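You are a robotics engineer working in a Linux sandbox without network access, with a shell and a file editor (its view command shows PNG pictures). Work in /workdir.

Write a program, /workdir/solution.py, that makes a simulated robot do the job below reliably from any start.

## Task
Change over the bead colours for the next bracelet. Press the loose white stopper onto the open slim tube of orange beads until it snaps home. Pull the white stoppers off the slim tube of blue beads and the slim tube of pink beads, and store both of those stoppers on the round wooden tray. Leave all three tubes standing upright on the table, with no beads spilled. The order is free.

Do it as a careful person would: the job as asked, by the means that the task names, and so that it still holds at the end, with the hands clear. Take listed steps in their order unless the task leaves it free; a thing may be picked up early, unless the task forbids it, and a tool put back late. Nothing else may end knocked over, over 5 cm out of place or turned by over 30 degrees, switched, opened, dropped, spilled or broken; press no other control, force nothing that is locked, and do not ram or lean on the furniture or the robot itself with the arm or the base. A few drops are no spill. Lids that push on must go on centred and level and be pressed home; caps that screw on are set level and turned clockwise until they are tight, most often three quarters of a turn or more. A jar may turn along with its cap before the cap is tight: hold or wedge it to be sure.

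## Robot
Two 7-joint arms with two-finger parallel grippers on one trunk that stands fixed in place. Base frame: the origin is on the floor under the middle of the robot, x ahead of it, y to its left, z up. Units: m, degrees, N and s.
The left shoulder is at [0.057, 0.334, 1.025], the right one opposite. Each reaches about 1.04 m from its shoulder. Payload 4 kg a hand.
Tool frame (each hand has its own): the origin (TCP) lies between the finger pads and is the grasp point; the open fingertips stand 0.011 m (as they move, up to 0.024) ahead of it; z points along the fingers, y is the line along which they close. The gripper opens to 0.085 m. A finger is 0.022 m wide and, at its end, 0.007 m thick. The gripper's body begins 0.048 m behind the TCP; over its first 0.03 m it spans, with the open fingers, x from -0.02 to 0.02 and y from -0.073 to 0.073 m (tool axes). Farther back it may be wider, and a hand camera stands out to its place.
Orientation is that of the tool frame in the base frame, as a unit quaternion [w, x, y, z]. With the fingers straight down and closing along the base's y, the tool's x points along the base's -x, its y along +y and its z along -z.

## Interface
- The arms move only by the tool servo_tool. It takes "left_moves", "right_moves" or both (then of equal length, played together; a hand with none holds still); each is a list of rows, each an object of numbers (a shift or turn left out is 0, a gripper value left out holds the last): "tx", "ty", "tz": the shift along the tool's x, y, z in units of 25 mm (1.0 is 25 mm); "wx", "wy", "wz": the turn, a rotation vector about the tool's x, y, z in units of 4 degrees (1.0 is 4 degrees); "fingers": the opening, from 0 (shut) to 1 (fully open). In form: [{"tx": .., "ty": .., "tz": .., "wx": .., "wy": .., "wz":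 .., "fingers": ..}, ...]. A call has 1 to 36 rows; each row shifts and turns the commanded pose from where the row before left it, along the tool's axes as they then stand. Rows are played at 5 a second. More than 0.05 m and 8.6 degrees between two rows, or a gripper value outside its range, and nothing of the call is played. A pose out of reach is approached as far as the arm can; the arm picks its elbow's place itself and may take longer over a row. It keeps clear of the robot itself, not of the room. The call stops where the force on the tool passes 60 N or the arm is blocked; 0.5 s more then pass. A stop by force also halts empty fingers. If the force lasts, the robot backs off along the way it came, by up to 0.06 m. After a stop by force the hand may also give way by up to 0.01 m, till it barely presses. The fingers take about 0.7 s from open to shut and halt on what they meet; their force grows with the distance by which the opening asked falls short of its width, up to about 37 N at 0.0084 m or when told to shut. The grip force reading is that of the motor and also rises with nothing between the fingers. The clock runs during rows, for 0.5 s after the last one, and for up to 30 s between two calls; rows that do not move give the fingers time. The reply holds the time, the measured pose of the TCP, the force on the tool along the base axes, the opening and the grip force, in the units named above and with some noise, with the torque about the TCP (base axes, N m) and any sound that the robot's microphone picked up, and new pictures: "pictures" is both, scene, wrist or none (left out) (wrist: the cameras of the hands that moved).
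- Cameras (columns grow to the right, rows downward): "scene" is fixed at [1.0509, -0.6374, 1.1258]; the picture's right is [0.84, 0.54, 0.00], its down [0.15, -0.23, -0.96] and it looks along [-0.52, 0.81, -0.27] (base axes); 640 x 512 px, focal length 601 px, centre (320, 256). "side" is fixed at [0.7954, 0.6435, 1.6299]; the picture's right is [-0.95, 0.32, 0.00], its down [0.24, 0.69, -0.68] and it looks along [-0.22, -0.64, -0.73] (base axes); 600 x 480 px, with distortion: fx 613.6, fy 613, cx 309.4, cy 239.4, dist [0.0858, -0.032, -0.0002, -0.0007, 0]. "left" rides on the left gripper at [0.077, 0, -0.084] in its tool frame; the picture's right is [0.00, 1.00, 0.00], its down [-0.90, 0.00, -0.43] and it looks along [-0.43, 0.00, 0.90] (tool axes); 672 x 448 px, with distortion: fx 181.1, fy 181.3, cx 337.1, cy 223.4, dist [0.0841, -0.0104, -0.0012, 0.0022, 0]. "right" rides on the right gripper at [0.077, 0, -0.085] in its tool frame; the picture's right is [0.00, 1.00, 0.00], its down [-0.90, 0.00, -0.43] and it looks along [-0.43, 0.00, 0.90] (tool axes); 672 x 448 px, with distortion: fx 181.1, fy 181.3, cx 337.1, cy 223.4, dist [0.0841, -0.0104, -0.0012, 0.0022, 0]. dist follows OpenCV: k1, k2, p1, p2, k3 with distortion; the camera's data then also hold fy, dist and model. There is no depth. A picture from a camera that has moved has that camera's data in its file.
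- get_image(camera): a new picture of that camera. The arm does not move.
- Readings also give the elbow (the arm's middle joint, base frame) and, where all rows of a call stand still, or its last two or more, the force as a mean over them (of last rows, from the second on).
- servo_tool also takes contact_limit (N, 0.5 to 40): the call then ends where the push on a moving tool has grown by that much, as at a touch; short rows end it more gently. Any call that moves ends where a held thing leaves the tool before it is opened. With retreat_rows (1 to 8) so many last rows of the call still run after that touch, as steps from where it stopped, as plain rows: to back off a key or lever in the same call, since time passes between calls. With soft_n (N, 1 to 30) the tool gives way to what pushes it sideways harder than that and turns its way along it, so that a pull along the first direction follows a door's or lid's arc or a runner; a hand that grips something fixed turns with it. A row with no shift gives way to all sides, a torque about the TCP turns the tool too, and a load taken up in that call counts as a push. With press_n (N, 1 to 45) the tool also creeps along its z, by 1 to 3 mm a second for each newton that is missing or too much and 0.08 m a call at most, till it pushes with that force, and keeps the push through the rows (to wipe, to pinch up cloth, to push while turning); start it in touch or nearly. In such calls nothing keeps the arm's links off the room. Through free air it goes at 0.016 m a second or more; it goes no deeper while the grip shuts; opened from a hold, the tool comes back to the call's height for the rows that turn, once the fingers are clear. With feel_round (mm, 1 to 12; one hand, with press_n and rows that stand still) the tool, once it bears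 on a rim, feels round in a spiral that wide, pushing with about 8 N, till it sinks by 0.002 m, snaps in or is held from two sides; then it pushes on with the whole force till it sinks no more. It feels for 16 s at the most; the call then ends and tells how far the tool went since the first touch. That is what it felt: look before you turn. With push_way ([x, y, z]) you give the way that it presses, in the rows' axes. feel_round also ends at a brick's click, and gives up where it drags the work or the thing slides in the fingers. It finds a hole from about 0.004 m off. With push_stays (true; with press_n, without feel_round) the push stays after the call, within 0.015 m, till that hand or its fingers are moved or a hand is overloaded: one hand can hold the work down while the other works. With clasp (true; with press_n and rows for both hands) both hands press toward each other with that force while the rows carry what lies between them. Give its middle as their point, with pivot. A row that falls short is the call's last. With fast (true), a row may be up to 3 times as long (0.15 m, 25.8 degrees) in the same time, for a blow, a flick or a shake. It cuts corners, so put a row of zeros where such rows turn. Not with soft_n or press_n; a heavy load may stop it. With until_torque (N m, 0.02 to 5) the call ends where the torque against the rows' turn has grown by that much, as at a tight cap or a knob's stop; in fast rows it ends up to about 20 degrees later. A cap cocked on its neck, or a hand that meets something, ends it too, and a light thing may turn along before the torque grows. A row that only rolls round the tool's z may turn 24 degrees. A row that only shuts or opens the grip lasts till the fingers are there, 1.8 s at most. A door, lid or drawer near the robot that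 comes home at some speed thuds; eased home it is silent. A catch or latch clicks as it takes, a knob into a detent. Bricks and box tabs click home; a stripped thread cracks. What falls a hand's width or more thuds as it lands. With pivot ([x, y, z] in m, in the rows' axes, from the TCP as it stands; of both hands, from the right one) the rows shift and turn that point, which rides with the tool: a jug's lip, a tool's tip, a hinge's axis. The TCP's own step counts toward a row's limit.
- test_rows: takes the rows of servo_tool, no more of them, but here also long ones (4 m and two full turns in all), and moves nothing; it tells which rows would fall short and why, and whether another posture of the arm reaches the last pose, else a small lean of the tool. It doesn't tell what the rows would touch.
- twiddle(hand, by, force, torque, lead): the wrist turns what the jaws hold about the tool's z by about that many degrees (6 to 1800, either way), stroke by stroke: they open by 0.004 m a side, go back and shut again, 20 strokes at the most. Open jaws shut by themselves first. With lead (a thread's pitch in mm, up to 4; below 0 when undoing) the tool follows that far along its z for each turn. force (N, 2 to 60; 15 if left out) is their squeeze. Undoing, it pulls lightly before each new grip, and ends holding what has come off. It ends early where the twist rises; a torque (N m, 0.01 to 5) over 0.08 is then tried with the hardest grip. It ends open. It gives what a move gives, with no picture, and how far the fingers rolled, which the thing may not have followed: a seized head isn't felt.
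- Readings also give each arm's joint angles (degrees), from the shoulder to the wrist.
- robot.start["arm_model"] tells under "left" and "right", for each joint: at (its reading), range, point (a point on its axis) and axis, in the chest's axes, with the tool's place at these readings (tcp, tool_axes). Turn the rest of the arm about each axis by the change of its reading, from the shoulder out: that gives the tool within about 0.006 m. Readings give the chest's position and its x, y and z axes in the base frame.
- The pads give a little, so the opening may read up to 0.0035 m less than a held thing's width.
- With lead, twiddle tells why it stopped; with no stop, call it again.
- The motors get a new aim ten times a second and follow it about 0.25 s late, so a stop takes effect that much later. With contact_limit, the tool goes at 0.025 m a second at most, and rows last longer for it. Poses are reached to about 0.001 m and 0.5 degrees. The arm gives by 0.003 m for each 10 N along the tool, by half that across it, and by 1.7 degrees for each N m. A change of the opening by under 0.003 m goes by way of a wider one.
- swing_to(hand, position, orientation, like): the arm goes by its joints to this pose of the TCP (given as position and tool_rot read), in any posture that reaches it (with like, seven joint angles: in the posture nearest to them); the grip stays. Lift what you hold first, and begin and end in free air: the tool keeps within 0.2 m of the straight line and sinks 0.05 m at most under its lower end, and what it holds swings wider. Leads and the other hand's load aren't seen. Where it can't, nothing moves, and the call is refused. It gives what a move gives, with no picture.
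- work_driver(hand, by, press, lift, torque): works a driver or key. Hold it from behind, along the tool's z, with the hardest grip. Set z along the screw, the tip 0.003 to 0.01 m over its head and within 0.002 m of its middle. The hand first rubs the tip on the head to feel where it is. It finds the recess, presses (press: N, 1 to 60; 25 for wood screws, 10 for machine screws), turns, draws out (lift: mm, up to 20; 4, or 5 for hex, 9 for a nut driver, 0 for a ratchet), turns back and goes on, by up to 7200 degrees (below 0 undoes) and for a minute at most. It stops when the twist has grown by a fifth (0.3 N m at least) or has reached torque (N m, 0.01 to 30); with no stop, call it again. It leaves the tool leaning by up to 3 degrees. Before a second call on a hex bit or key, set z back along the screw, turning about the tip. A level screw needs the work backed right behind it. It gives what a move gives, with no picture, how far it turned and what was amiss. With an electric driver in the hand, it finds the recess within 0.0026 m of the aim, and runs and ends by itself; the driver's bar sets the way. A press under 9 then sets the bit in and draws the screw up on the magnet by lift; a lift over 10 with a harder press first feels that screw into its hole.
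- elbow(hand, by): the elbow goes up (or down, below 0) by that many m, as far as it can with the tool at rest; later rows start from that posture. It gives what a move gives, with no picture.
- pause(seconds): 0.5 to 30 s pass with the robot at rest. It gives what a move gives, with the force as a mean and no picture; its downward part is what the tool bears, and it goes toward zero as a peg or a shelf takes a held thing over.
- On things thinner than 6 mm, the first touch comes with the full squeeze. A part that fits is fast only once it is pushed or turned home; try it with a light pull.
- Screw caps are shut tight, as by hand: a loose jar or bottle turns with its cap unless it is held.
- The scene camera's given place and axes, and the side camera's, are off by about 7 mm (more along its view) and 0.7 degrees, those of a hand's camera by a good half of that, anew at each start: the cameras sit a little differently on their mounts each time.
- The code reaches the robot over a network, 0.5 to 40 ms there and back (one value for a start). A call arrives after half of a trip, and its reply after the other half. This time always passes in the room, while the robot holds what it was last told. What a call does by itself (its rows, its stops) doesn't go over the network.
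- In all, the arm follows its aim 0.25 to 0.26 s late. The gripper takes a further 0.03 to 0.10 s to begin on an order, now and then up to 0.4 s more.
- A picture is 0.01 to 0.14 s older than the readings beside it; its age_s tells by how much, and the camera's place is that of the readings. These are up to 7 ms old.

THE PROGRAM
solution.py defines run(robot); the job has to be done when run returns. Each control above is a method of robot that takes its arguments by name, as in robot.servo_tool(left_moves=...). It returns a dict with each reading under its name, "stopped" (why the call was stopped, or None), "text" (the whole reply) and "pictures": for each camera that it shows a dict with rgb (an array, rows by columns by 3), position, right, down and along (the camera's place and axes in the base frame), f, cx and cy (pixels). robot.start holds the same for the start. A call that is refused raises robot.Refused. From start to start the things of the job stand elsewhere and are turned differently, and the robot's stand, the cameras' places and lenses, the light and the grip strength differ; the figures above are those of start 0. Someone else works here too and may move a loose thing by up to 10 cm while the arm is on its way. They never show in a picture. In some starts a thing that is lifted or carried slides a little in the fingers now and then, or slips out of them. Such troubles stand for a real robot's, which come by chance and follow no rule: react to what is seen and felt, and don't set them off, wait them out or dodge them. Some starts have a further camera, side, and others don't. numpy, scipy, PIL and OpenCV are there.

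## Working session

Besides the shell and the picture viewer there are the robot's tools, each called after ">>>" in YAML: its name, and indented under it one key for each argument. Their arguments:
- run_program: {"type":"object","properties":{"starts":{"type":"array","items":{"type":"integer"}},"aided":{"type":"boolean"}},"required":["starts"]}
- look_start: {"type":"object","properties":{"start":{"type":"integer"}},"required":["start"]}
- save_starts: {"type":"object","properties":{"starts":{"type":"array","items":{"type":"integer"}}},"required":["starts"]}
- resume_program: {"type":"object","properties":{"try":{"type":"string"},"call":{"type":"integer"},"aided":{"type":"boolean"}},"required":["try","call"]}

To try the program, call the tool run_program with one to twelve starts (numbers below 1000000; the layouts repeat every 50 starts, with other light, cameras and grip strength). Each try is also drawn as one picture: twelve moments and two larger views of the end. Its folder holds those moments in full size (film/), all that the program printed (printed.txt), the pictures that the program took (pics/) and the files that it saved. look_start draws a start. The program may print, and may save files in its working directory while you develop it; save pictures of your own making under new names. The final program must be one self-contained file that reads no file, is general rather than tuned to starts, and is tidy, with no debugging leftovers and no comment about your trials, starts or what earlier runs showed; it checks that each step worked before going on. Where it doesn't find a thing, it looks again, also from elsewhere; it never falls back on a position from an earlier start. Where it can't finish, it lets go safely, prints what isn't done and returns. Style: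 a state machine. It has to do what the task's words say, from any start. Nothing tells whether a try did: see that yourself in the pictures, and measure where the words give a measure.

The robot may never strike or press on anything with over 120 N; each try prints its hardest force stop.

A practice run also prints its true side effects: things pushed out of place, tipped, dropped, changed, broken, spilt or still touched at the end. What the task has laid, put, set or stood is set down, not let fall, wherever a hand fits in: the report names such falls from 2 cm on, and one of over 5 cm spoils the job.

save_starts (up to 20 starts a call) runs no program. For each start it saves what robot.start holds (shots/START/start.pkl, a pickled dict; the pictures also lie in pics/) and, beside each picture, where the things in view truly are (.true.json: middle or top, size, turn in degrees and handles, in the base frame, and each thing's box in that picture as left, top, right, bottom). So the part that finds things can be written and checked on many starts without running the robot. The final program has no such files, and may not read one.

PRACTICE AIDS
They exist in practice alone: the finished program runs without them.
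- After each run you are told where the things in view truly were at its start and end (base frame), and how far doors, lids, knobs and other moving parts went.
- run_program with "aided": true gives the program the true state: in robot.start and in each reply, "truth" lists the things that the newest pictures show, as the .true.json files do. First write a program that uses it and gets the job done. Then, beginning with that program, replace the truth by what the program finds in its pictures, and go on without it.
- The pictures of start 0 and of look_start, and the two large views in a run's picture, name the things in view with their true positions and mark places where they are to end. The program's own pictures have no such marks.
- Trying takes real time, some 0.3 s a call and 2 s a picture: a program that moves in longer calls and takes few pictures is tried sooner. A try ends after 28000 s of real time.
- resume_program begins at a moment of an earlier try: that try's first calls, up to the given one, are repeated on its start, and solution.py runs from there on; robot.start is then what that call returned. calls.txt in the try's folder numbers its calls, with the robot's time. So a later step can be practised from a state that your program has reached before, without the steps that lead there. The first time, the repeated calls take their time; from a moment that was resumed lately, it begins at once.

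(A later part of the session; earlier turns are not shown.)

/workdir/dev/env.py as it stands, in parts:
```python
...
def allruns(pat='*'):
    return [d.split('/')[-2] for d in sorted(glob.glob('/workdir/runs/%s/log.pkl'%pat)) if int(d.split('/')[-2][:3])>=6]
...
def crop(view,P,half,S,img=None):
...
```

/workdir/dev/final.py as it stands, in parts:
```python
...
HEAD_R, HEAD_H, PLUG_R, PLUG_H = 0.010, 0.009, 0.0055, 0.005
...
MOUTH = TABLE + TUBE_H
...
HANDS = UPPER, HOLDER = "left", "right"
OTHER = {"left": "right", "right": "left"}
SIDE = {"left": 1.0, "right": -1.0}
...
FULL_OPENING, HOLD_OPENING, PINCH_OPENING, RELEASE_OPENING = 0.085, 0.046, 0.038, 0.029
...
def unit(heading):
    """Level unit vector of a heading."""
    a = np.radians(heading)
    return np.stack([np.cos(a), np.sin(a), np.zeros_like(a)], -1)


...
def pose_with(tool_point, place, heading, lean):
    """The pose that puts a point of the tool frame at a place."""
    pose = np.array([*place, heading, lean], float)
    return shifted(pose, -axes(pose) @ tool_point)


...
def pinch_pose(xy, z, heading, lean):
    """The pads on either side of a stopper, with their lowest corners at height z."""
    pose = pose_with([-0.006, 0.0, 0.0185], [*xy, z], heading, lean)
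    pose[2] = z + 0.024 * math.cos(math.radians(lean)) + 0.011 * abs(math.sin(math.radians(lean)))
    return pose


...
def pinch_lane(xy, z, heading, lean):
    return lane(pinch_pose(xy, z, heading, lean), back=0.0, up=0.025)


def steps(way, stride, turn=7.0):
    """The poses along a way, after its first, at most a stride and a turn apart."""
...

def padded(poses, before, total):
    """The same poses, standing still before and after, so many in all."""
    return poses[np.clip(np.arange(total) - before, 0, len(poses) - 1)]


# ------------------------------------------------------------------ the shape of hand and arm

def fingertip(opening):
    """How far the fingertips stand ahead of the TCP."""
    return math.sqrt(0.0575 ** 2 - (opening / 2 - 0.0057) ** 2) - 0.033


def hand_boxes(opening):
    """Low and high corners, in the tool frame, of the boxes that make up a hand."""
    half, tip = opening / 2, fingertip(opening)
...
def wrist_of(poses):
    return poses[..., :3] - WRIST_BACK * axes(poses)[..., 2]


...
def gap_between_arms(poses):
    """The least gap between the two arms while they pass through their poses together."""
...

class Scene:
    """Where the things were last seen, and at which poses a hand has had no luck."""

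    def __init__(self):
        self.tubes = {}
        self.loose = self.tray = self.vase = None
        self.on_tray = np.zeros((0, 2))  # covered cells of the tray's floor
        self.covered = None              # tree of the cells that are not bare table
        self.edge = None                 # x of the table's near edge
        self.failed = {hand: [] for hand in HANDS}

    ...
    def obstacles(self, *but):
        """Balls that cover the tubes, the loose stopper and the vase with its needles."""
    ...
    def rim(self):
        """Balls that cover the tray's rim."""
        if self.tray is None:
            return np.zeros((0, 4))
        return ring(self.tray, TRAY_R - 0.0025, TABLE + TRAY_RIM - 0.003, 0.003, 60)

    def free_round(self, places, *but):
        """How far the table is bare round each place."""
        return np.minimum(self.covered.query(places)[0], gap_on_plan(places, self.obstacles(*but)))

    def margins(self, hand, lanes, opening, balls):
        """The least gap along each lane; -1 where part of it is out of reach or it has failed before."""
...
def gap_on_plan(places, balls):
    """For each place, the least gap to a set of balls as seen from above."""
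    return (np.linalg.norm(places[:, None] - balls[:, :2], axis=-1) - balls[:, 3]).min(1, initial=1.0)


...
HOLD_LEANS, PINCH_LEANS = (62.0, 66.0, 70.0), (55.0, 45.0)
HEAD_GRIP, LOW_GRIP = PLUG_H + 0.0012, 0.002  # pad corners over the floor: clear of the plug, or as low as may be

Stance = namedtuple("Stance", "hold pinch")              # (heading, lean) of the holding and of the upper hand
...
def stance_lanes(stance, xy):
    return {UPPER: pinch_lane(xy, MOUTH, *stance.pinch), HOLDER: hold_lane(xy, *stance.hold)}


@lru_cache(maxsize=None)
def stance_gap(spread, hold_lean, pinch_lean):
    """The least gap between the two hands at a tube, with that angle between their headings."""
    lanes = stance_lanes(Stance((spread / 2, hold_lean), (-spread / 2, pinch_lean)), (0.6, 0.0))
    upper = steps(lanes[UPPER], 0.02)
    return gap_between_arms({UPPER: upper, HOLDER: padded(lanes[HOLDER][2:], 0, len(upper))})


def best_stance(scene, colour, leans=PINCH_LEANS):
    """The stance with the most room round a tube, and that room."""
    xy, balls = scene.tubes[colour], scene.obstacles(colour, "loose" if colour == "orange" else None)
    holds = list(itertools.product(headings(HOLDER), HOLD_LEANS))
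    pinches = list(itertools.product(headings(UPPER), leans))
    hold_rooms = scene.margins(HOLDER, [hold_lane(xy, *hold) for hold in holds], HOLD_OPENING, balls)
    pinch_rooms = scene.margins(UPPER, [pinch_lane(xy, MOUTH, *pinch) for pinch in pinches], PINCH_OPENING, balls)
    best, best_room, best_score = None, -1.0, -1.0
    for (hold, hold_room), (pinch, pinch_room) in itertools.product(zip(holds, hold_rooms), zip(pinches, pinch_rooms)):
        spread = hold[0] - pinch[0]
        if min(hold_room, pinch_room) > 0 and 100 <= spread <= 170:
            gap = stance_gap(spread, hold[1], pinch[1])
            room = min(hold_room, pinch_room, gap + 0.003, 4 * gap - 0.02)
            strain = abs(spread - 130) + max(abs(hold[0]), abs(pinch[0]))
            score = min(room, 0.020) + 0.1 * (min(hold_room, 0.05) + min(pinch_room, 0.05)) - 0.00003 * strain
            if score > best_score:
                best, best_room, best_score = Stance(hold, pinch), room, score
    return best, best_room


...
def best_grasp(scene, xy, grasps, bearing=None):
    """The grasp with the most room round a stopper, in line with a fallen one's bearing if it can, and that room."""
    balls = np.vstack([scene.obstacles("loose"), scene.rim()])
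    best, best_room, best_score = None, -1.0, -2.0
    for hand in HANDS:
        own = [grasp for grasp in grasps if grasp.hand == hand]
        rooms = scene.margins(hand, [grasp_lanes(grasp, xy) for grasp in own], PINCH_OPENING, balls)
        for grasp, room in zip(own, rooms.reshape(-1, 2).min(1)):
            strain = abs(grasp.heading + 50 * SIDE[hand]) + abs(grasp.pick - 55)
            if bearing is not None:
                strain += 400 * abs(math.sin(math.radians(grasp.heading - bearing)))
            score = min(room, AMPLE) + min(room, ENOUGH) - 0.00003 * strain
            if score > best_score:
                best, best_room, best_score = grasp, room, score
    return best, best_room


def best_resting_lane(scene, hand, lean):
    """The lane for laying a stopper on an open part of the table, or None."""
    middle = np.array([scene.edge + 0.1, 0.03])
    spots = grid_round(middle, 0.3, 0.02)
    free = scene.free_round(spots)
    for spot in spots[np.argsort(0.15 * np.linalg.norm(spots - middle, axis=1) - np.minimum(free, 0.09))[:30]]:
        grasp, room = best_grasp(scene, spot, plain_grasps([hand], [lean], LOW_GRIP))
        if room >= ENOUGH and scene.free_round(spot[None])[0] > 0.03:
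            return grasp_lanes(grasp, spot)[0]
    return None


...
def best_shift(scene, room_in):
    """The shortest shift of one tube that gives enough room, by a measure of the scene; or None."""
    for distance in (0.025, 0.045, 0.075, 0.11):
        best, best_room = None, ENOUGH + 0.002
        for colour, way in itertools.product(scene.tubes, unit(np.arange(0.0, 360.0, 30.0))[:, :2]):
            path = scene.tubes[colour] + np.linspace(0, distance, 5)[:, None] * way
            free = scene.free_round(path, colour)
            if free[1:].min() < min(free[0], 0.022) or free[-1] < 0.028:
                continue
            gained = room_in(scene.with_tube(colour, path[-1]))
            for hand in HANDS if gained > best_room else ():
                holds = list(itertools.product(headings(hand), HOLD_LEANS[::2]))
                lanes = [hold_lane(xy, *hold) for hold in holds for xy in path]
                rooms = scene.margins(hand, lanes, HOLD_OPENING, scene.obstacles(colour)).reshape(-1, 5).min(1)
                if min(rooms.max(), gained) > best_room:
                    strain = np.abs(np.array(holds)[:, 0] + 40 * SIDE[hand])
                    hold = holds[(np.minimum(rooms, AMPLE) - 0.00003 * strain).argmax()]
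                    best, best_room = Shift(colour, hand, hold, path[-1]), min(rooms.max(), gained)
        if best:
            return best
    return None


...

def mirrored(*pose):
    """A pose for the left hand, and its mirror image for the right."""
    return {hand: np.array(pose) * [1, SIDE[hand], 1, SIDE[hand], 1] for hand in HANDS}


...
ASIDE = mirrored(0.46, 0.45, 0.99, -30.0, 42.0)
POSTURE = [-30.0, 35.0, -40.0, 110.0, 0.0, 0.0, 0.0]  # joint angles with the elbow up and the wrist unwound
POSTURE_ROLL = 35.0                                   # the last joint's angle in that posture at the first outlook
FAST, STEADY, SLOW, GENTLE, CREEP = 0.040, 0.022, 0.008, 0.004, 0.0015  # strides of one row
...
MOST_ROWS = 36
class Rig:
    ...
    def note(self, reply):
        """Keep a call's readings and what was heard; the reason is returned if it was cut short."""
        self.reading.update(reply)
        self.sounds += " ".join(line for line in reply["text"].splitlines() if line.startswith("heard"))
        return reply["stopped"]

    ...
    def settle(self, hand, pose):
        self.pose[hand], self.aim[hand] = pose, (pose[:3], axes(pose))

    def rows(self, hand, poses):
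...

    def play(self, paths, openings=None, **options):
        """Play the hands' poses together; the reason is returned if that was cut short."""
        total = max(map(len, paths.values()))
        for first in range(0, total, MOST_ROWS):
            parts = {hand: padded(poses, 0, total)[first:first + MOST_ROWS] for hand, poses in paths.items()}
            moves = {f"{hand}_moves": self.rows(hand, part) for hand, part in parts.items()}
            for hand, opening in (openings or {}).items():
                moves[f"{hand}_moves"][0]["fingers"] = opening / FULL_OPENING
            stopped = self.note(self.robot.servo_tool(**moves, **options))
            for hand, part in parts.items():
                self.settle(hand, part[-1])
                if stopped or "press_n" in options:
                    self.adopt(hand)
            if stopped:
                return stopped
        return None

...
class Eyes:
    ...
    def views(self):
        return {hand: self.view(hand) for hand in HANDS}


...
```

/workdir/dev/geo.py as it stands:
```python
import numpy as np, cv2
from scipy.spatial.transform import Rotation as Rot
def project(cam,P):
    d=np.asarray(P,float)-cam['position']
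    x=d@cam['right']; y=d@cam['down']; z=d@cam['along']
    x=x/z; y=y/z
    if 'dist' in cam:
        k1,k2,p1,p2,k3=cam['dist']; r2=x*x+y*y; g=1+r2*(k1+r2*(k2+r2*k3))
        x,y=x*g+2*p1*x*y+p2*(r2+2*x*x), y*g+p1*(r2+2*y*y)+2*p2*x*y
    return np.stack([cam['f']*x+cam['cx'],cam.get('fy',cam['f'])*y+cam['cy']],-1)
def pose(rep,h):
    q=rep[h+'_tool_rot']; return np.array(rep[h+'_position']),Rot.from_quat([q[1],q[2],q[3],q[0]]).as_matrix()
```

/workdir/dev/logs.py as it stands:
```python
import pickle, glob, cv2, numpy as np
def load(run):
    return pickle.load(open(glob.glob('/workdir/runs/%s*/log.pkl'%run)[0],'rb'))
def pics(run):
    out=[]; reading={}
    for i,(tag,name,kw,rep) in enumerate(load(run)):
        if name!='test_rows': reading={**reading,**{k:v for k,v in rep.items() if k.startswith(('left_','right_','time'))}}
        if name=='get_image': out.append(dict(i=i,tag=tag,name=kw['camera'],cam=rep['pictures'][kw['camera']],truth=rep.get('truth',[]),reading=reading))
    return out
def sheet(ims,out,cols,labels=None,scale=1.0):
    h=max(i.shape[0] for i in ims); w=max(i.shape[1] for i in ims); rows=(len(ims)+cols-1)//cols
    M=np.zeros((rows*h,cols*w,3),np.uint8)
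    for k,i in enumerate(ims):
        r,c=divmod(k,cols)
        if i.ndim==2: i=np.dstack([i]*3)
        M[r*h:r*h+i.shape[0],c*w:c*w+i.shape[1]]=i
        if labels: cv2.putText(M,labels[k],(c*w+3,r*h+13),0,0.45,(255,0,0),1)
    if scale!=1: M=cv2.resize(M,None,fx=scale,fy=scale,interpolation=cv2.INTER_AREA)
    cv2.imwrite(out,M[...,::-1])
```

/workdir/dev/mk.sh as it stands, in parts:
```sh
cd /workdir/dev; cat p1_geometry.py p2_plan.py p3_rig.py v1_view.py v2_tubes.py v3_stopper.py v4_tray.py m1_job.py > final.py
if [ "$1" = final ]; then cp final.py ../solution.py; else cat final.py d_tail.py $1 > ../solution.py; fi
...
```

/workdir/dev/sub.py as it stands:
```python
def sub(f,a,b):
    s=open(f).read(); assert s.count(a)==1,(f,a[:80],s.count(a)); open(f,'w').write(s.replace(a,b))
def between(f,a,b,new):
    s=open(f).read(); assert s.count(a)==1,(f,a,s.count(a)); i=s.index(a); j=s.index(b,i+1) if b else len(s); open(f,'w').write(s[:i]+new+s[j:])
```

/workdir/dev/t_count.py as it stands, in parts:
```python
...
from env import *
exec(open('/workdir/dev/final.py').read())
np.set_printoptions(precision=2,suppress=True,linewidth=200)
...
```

```bash
cd /workdir/dev; export OMP_NUM_THREADS=1; cat > t_carry.py <<'E'
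from logs import *
import sys
tot=lost=slid=0
for d in sorted(glob.glob('/workdir/runs/*/log.pkl')):
    n=d.split('/')[-2]
    if int(n[:3])<int(sys.argv[1]): continue
    L=pickle.load(open(d,'rb')); cur=None; out=[]
    for i,(tag,name,kw,rep) in enumerate(L):
        if name!='servo_tool': continue
        w=rep['left_width']
        if cur is None:
            if 0.017<w<0.022 and ('pick' in tag or 'pull' in tag or 'turn' in tag): cur=dict(tag=tag,t0=rep['time_s'],w=[w],i=i)
        else:
            if 0.011<w<0.022: cur['w'].append(w)
            else:
                if 'hook' not in tag and rep['time_s']-cur['t0']>7 or w<0.011 and 'hook' not in tag:
                    ws=[cur['w'][0]]+[b for a,b in zip(cur['w'],cur['w'][1:]) if abs(a-b)>0.00011]
                    tot+=1; lost+=w<0.011; slid+=len(ws)>1
                    if w<0.011 or len(ws)>1: out.append('%d %s %.0fs %s %s'%(cur['i'],cur['tag'],rep['time_s']-cur['t0'],[round(x*1e3,1) for x in ws],'LOST' if w<0.011 else ''))
                cur=None
    if out: print(n,' | '.join(out))
print(tot,lost,slid)
E
python t_carry.py 9
```

```text
009_start1 49 blue pull 27s [20.6, 19.0, 18.6]  | 84 pink pull 27s [20.1, 19.7] 
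009_start7 56 blue pull 16s [19.7, 19.0] LOST
010_start11 44 orange pick 21s [20.0, 19.8]  | 107 pink pull 23s [20.1, 19.1] 
010_start6 48 orange pick 4s [19.4] LOST | 71 orange pick 3s [19.3] LOST
010_start8 19 orange pick 14s [19.6, 19.2] LOST
010_start9 20 orange pick 4s [19.5, 18.4] LOST | 76 blue pull 25s [20.5, 19.9]  | 111 pink pull 25s [20.1, 19.6, 18.3] 
011_start15 19 orange pick 26s [19.8, 18.8]  | 121 pink pull 25s [20.2, 19.1] 
011_start16 85 pink pull 28s [19.9, 19.7] 
011_start20 54 blue pull 23s [19.9, 18.7] 
011_start6 101 blue pull 27s [20.5, 19.7] 
011_start8 49 blue pull 25s [20.4, 19.9] 
012_start223 68 orange turn 10s [20.4, 20.0]  | 88 orange pick 7s [19.4] LOST
012_start425 233 blue pull 16s [19.7, 19.2] LOST
012_start628 343 blue pick 3s [20.2] LOST | 432 pink pick 16s [20.4, 20.1] 
016_start1078 19 orange pick 4s [19.6, 18.5] LOST | 76 blue pull 16s [19.8] LOST | 109 pink pull 10s [20.2] LOST | 135 pink pick 15s [20.1, 19.7] 
016_start132 96 pink pull 25s [19.7, 19.5] 
016_start334 49 blue pull 30s [20.3, 19.3]  | 86 pink pull 24s [20.5, 20.0] 
016_start536 49 blue pull 19s [20.2, 20.0] LOST
017_start50 109 pink pull 25s [20.0, 19.4, 18.7] 
017_start52 19 orange pick 31s [19.9, 19.5]  | 94 pink pull 22s [20.4, 20.0] 
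017_start7 84 blue pull 24s [19.9, 19.2] 
167 12 28
```

```bash
cd /workdir/dev; export OMP_NUM_THREADS=1; cat > t_tmp.py <<'E'
from env import *
G={}; exec(open('final.py').read(),G)
ims=[];lab=[]
for run,a,b in [('009_start1',49,70),('009_start1',84,105),('010_start9',111,135),('011_start20',54,75),('016_start334',49,70),('017_start50',109,130),('016_start536',49,62),('016_start132',96,115)]:
    P=[p for p in views(run,G) if a<p['i']<b and p['name']=='left' and .011<p['reading']['left_width']<.023][:3]
    for p in P:
        t,R=toolpose(p['reading'],'left')
        im,mark=crop(p['view'],t+R@[-.005,0,.019],32,5,p['cam']['rgb'])
        mark([t+R@[x,y,z] for x in(-.011,.011) for y in (-.01,.01) for z in (.024,)],r=2)
        ims.append(im); lab.append('%s %d w%.1f'%(run[2:].replace('start',''),p['i'],p['reading']['left_width']*1e3))
    while len(ims)%3: ims.append(np.zeros((320,320,3),np.uint8)); lab.append('')
sheet(ims,'m1.png',6,lab,0.8)
E
python t_tmp.py
```

```text
(no output)
```

View /workdir/dev/m1.png

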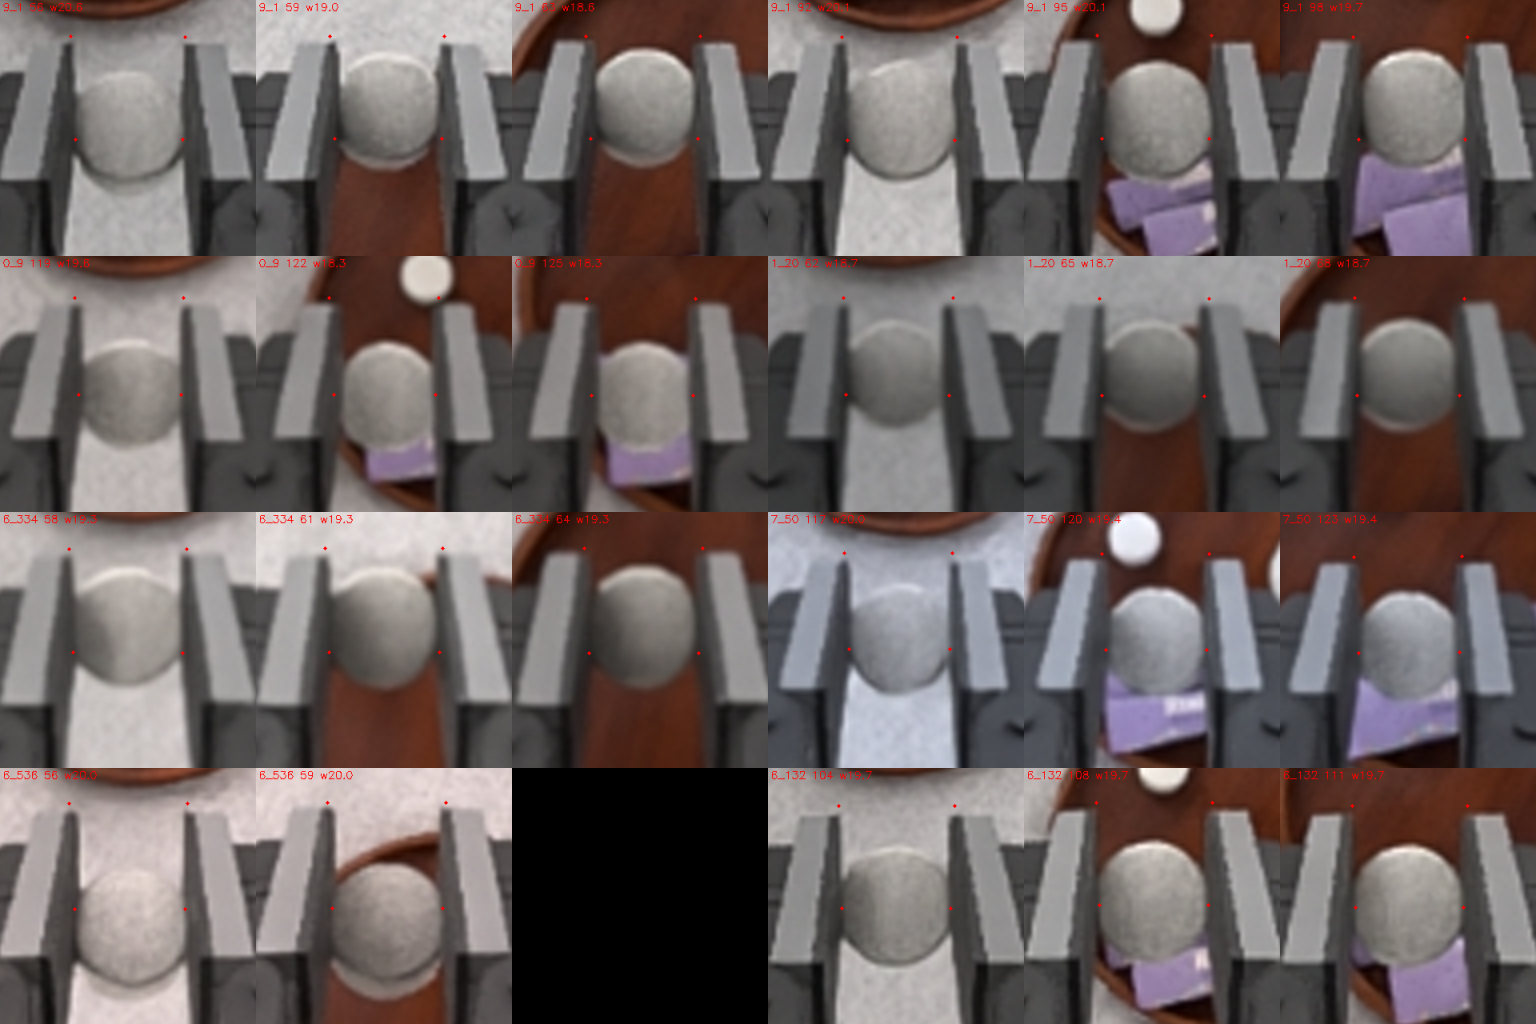

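```bash
cd /workdir/dev; export OMP_NUM_THREADS=1; cat > t_tmp.py <<'E'
from env import *
for run in allruns():
    L=load(run)
    if not any('truth' in l[3] for l in L): continue
    reading={}; out=[]; last=None
    for i,(tag,name,kw,rep) in enumerate(L):
        if name=='test_rows': continue
        reading={**reading,**{k:v for k,v in rep.items() if k.startswith(('left_','time'))}}
        if name=='get_image' and .011<reading['left_width']<.023:
            t,R=toolpose(reading,'left')
            for s in rep.get('truth',[]):
                if s['name']=='bead tube stopper' and np.linalg.norm(s['centre']-t)<.05:
                    q=R.T@(s['centre']-t)*1e3; ln=np.degrees(np.arctan2(R[2,0],-R[2,2]))
                    if last is None or i-last>12: out.append([])
                    last=i; out[-1].append((reading['left_width']*1e3,q[0],q[2],ln,s['tilt']))
    for c in out:
        c=np.array(c)
        if np.ptp(c[:,0])>.15 or np.ptp(c[:,1])>2 or np.ptp(c[:,2])>2: print(run,' | '.join('w%.1f x%.1f z%.1f lean%d tilt%d'%tuple(r) for r in c))
E
python t_tmp.py
```

```text
007_start1 w19.7 x-10.0 z23.2 lean55 tilt0 | w19.7 x-10.0 z23.2 lean55 tilt0 | w19.7 x-10.3 z23.9 lean55 tilt0 | w17.9 x-10.2 z28.0 lean42 tilt14 | w17.9 x-10.9 z28.3 lean50 tilt7
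007_start7 w20.3 x-10.5 z21.7 lean55 tilt0 | w20.3 x-10.5 z21.7 lean55 tilt0 | w19.2 x-14.7 z24.3 lean55 tilt1 | w19.2 x-14.7 z24.6 lean41 tilt14 | w19.2 x-15.3 z24.3 lean59 tilt3
009_start1 w20.6 x-8.8 z21.4 lean42 tilt13 | w19.0 x-8.2 z26.9 lean59 tilt10 | w19.0 x-8.2 z26.9 lean59 tilt10 | w18.6 x-7.5 z28.1 lean58 tilt9
009_start1 w20.1 x-6.1 z21.7 lean42 tilt3 | w20.1 x-6.8 z21.5 lean45 tilt0 | w20.1 x-6.5 z21.8 lean45 tilt0 | w19.7 x-5.9 z24.2 lean45 tilt3
010_start9 w20.5 x-10.1 z20.0 lean42 tilt3 | w19.9 x-13.5 z13.3 lean58 tilt14 | w19.9 x-14.3 z13.9 lean58 tilt14 | w19.9 x-13.5 z13.4 lean59 tilt14
010_start9 w19.6 x-11.7 z23.1 lean41 tilt2 | w18.3 x-14.6 z27.6 lean44 tilt1 | w18.3 x-14.6 z27.6 lean44 tilt1 | w18.3 x-15.0 z27.0 lean44 tilt1
011_start15 w20.2 x-8.3 z21.0 lean41 tilt14 | w19.1 x-14.0 z25.6 lean44 tilt8 | w19.1 x-14.6 z24.9 lean44 tilt8 | w19.1 x-14.5 z25.1 lean44 tilt8
012_start425 w19.8 x-7.6 z20.2 lean42 tilt13 | w19.8 x-10.5 z21.9 lean59 tilt3 | w19.8 x-10.5 z21.9 lean59 tilt3 | w19.8 x-11.2 z22.0 lean59 tilt3
```

```bash
cd /workdir/dev; export OMP_NUM_THREADS=1; cat t_plan.py; cat > t_tmp.py <<'E'
from env import *
src=open('final.py').read()
for pt,dz in (('-0.006, 0.0, 0.0185',0),('-0.004, 0.0, 0.015',0),('-0.004, 0.0, 0.015',-.004),('-0.004, 0.0, 0.015',-.007),('-0.006, 0.0, 0.0185',-.007)):
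    G={}; exec(src.replace('-0.006, 0.0, 0.0185',pt).replace('pinch_lane(xy, MOUTH,','pinch_lane(xy, MOUTH+%f,'%dz),G)
    print(pt,dz)
    for hl in (62,66,70):
        print('  ',hl,[np.array([G['stance_gap'](s,hl,pl) for s in range(100,171,10)])*1e3 for pl in (55,45)])
E
python t_tmp.py
```

```text
import json,time
exec(open('/workdir/dev/p1_geometry.py').read()+open('/workdir/dev/p2_plan.py').read())
np.set_printoptions(precision=3,suppress=True)
def glue(tr):
    o=[]
    for a,b in (((-.058,.008),(.004,.062)),((-.041,.002),(.02,.056))):
        for t in np.linspace(0,1,15):
            for e in (-.005,0,.005): o.append([tr[0]+a[0]+(b[0]-a[0])*t-e*.66,tr[1]+a[1]+(b[1]-a[1])*t+e*.75])
    return np.array(o)
for tr in [(.884,.081),(.884,.031),(.884,-.019),(.834,-.019),(.784,.081)]:
    sc=Scene(); sc.tray=np.array(tr); sc.vase=sc.tray+[-.035,-.028]; sc.on_tray=glue(tr)
    t=time.time(); l,s,r=best_tray_lane('left',sc,0.004,(45.,52.,59.),True); t=time.time()-t
    sc.on_tray=np.vstack([sc.on_tray,ring(s,0.007,0,0,10)[:,:2]])
    l2,s2,r2=best_tray_lane('left',sc,0.004,(45.,52.,59.),False)
    print(tr,'%.1fs'%t,s-tr,l[2,3:],round(r,4),'|',s2-tr,l2[2,3:],round(r2,4), 'right',best_tray_lane('right',sc,0.004,(45.,52.,59.),False)[2])
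L=json.load(open('/workdir/dev/layouts.json'))
for k,l in L.items():
    sc=Scene(); sc.tray=np.array(l['tray'][:2]); sc.vase=sc.tray+[-.035,-.028]; sc.tubes={c:np.array(v) for c,v in l['tubes'].items()}; sc.loose=sc.tray-[.214,.151]
    t=time.time(); row=[]
    po,pr=best_pickup('left',sc.loose,.766,sc.obstacles('loose')); sc.loose=None
    for c in 'obp':
        st,r=best_stance(sc.tubes[c],'left',sc.obstacles(c)); row.append('%s %3d %s'%(c,r*1000,st and (int(st.hold[0]),int(st.hold[1]),int(st.pinch[0]),int(st.pinch[1]))))
    print(k,'pick %3d'%(pr*1000),int(po[0]),int(po[1]),row,'%.1fs'%(time.time()-t))
-0.006, 0.0, 0.0185 0
   62 [array([-2. , -1.2,  0.3,  4. ,  6.1, 10.6, 14.8, 18.4]), array([-2. , -1.2,  0.5,  4.1,  6.3, 10.3, 14.8, 18. ])]
   66 [array([ 4.8,  5.3,  6.9, 10.6, 13. , 17.2, 19.6, 22.9]), array([ 4.8,  5.7,  6.9,  9.7, 12.8, 16.3, 20.4, 23.9])]
   70 [array([12.9, 13.4, 15.1, 16.6, 17.9, 19.5, 22. , 25.4]), array([ 6.2, 12.8, 14.1, 16.9, 18.4, 20.1, 22.8, 26.3])]
-0.004, 0.0, 0.015 0
   62 [array([-2. , -1.7, -0.5,  3. ,  4.8,  9.1, 13.2, 16.8]), array([-2. , -1.2,  0.1,  3.1,  5.6,  9.3, 14. , 17.1])]
   66 [array([ 4.4,  4.8,  6.1,  9.1, 11.7, 15.5, 18.7, 21.8]), array([ 4.5,  5.4,  6.4,  8.9, 12.1, 15.4, 19.8, 23.1])]
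   70 [array([12.2, 12.9, 14.2, 16.2, 17.5, 18.9, 21.1, 24.2]), array([ 5.4, 12.4, 13.6, 16.1, 18.2, 19.7, 22.2, 25.6])]
-0.004, 0.0, 0.015 -0.004
   62 [array([-2. , -1.1,  0.1,  3.6,  5.4,  9.6, 13.1, 16.5]), array([-2. , -1.2,  0.7,  3.5,  6.2,  9.9, 14.3, 17.9])]
   66 [array([ 4.8,  5.3,  6.6,  9.5, 11.3, 13. , 15.4, 19. ]), array([ 4.9,  5.9,  7. ,  9.4, 12.1, 13.9, 16.7, 20.5])]
   70 [array([10.4, 10.8, 11.5, 12.5, 13.7, 15.2, 17.8, 21.5]), array([ 8.2, 11.3, 12.1, 13.1, 14.4, 16.2, 19.1, 23. ])]
-0.004, 0.0, 0.015 -0.007
   62 [array([-2. , -0.6,  0.6,  4.1,  5.9,  8.1, 10.8, 14.8]), array([-2. , -1.2,  1.1,  3.9,  6.7,  9. , 12.1, 16.4])]
   66 [array([ 4.7,  5.1,  6. ,  7.1,  8.6, 10.3, 13.2, 17.3]), array([ 4.9,  5.6,  6.6,  7.8,  9.3, 11.3, 14.6, 18.8])]
   70 [array([ 7.6,  8. ,  8.7,  9.7, 10.9, 12.6, 15.7, 19.7]), array([ 8. ,  8.5,  9.3, 10.3, 11.6, 13.7, 17.1, 21.3])]
-0.006, 0.0, 0.0185 -0.007
   62 [array([-2. , -0.1,  1.4,  5. ,  6.7,  8.8, 12. , 16.3]), array([-2. , -0.6,  1.6,  4.9,  7.4,  9.5, 12.9, 17.3])]
   66 [array([ 4.8,  5.4,  6.3,  7.6,  9.1, 11.1, 14.4, 18.7]), array([ 5.2,  5.8,  6.8,  8.1,  9.7, 11.9, 15.4, 19.8])]
   70 [array([ 7.7,  8.2,  9. , 10. , 11.3, 13.5, 16.9, 21.2]), array([ 8.1,  8.6,  9.4, 10.5, 11.9, 14.3, 17.9, 22.2])]
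```

```bash
cd /workdir/dev; export OMP_NUM_THREADS=1; mkdir -p old/v016; cp p1_geometry.py p2_plan.py p3_rig.py v*.py m1_job.py old/v016/; cat > t_tmp.py <<'E'
from sub import *
# ---- geometry
sub('p1_geometry.py','pose = pose_with([-0.006, 0.0, 0.0185], [*xy, z], heading, lean)','pose = pose_with([-0.004, 0.0, 0.015], [*xy, z], heading, lean)')
sub('p1_geometry.py','''def padded(poses, before, total):
    """The same poses, standing still before and after, so many in all."""
    return poses[np.clip(np.arange(total) - before, 0, len(poses) - 1)]
''','''def padded(poses, before, total):
    """The same poses, standing still before and after, so many in all."""
    return poses[np.clip(np.arange(total) - before, 0, len(poses) - 1)]


def mirrored(*pose):
    """A pose for the left hand, and its mirror image for the right."""
    return {hand: np.array(pose) * [1, SIDE[hand], 1, SIDE[hand], 1] for hand in HANDS}


OUTLOOKS = [mirrored(0.47, 0.24, 0.97, -42.0, 48.0), mirrored(0.56, 0.32, 0.99, -20.0, 45.0),
            mirrored(0.52, 0.40, 0.98, -62.0, 48.0), mirrored(0.68, 0.17, 0.98, -35.0, 40.0)]
ASIDE = mirrored(0.46, 0.45, 0.99, -30.0, 42.0)  # where a hand waits while the other works
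''')
between('p3_rig.py','def mirrored','POSTURE = [','')
# ---- plan
sub('p2_plan.py','''class Scene:''','''def idle_arm(hand):
    """Balls that cover the hand and wrist that wait aside while this hand works."""
    pose = ASIDE[OTHER[hand]]
    return np.column_stack([np.linspace(pose[:3], wrist_of(pose), 5), np.full(5, 0.11)])


class Scene:''')
sub('p2_plan.py','''        self.on_tray = np.zeros((0, 2))  # covered cells of the tray's floor
        self.covered = None              # tree of the cells that are not bare table
        self.edge = None                 # x of the table's near edge
''','''        self.on_tray = None  # covered cells of the tray's floor
        self.tray_count = 0  # stoppers seen there
        self.covered = None  # tree of the cells that are not bare table
        self.edge = None     # x of the table's near edge
''')
sub('p2_plan.py','''HEAD_GRIP, LOW_GRIP = PLUG_H + 0.0012, 0.002  # pad corners over the floor: clear of the plug, or as low as may be
''','''LOW_GRIP, HIGH_TOUCH = 0.002, 0.018  # pad corners over the floor: to pinch a stopper, and to reach over a rim
DEEP_GRIP = 0.007                    # pad corners under a tube's mouth, to pinch its stopper
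''')
sub('p2_plan.py','''    return {UPPER: pinch_lane(xy, MOUTH, *stance.pinch), HOLDER''','''    return {UPPER: pinch_lane(xy, MOUTH - DEEP_GRIP, *stance.pinch), HOLDER''')
sub('p2_plan.py','''    pinch_rooms = scene.margins(UPPER, [pinch_lane(xy, MOUTH, *pinch) for pinch in pinches], PINCH_OPENING, balls)
''','''    pinch_lanes = [pinch_lane(xy, MOUTH - DEEP_GRIP, *pinch) for pinch in pinches]
    pinch_rooms = scene.margins(UPPER, pinch_lanes, PINCH_OPENING, balls)
''')
sub('p2_plan.py','''    balls = np.vstack([scene.obstacles("loose"), scene.rim()])
    best, best_room, best_score = None, -1.0, -2.0
    for hand in HANDS:
        own = [grasp for grasp in grasps if grasp.hand == hand]
''','''    best, best_room, best_score = None, -1.0, -2.0
    for hand in HANDS:
        own = [grasp for grasp in grasps if grasp.hand == hand]
        balls = np.vstack([scene.obstacles("loose"), scene.rim(), idle_arm(hand)])
''')
sub('p2_plan.py','''                rooms = scene.margins(hand, lanes, HOLD_OPENING, scene.obstacles(colour)).reshape(-1, 5).min(1)
''','''                balls = np.vstack([scene.obstacles(colour), idle_arm(hand)])
                rooms = scene.margins(hand, lanes, HOLD_OPENING, balls).reshape(-1, 5).min(1)
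''')
sub('p2_plan.py','''def best_resting_lane(''','''def best_drag(scene, xy):
    """The short way along the table that brings a stopper farthest into the open."""
    def openness(way):
        path = xy + np.linspace(0.25, 1, 4)[:, None] * way
        return np.minimum(scene.free_round(path, "loose"), gap_on_plan(path, scene.rim())).sum()

    return max(0.035 * unit(np.arange(0.0, 360.0, 15.0))[:, :2], key=openness)


def best_resting_lane(''')
# ---- rig
sub('p3_rig.py','''        total = max(map(len, paths.values()))
        for first in range(0, total, MOST_ROWS):''','''        total = max(map(len, paths.values()))
        for hand in paths:
            self.straighten(hand)
        for first in range(0, total, MOST_ROWS):''')
sub('p3_rig.py','''    def play(self, paths''','''    def straighten(self, hand):
        """Take out a roll that a knock has left in a hand, if it is too large to go with the next step."""
        row = self.rows(hand, [self.pose[hand]])[0]
        count = int(math.hypot(*row.values()) / 0.35)
        if count:
            self.note(self.robot.servo_tool(**{f"{hand}_moves": [{key: row[key] / count for key in row}] * min(count, MOST_ROWS)}))
            self.settle(hand, self.pose[hand])

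    def play(self, paths''')
E
python - <<'E'
from env import *
G={}; exec(open('final.py').read().replace('-0.006, 0.0, 0.0185','-0.004, 0.0, 0.015').replace('pinch_lane(xy, MOUTH,','pinch_lane(xy, MOUTH-.007,'),G)
globals().update(G)
for hl in (62,66,70):
  for pl in (55,45):
    out=[]
    for s in range(100,171,10):
        l=stance_lanes(Stance((s/2,hl),(-s/2,pl)),(.6,0))
        u,h=steps(np.vstack([l[UPPER][:1],l[UPPER][:2]]),STEADY),steps(np.vstack([l[HOLDER][:1],l[HOLDER][:2]]),STEADY); n=max(len(u),len(h))
        out.append((gap_between_arms({k:v[:1] for k,v in l.items()}),gap_between_arms({UPPER:padded(u,0,n),HOLDER:padded(h,0,n)})))
    print(hl,pl,np.array(out).T*1e3)
E
```

```text
62 55 [[28.4 34.8 36.2 38.7 42.  44.9 48.7 53.2]
 [ 4.7  5.9  8.3 11.8 16.1 20.  22.5 25.8]]
62 45 [[28.4 34.7 35.9 38.1 41.5 44.3 47.9 52.3]
 [ 5.3  6.5  8.9 12.5 16.2 17.7 20.1 23.4]]
66 55 [[29.2 36.6 38.  40.5 43.8 46.7 50.4 54.9]
 [ 6.2  7.6 10.  13.5 17.8 21.5 24.  27.3]]
66 45 [[29.  36.  37.8 40.1 43.4 46.2 49.8 54.2]
 [ 6.7  8.1 10.6 14.2 17.5 19.1 21.6 25.1]]
70 55 [[30.  38.4 39.7 42.2 45.5 48.4 52.1 56.6]
 [ 9.3 11.2 12.4 14.6 17.4 20.2 23.9 28.3]]
70 45 [[29.6 36.7 39.7 41.9 45.2 48.1 51.7 56. ]
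 [ 9.5 10.1 11.2 13.3 15.9 18.7 22.3 26.7]]
```

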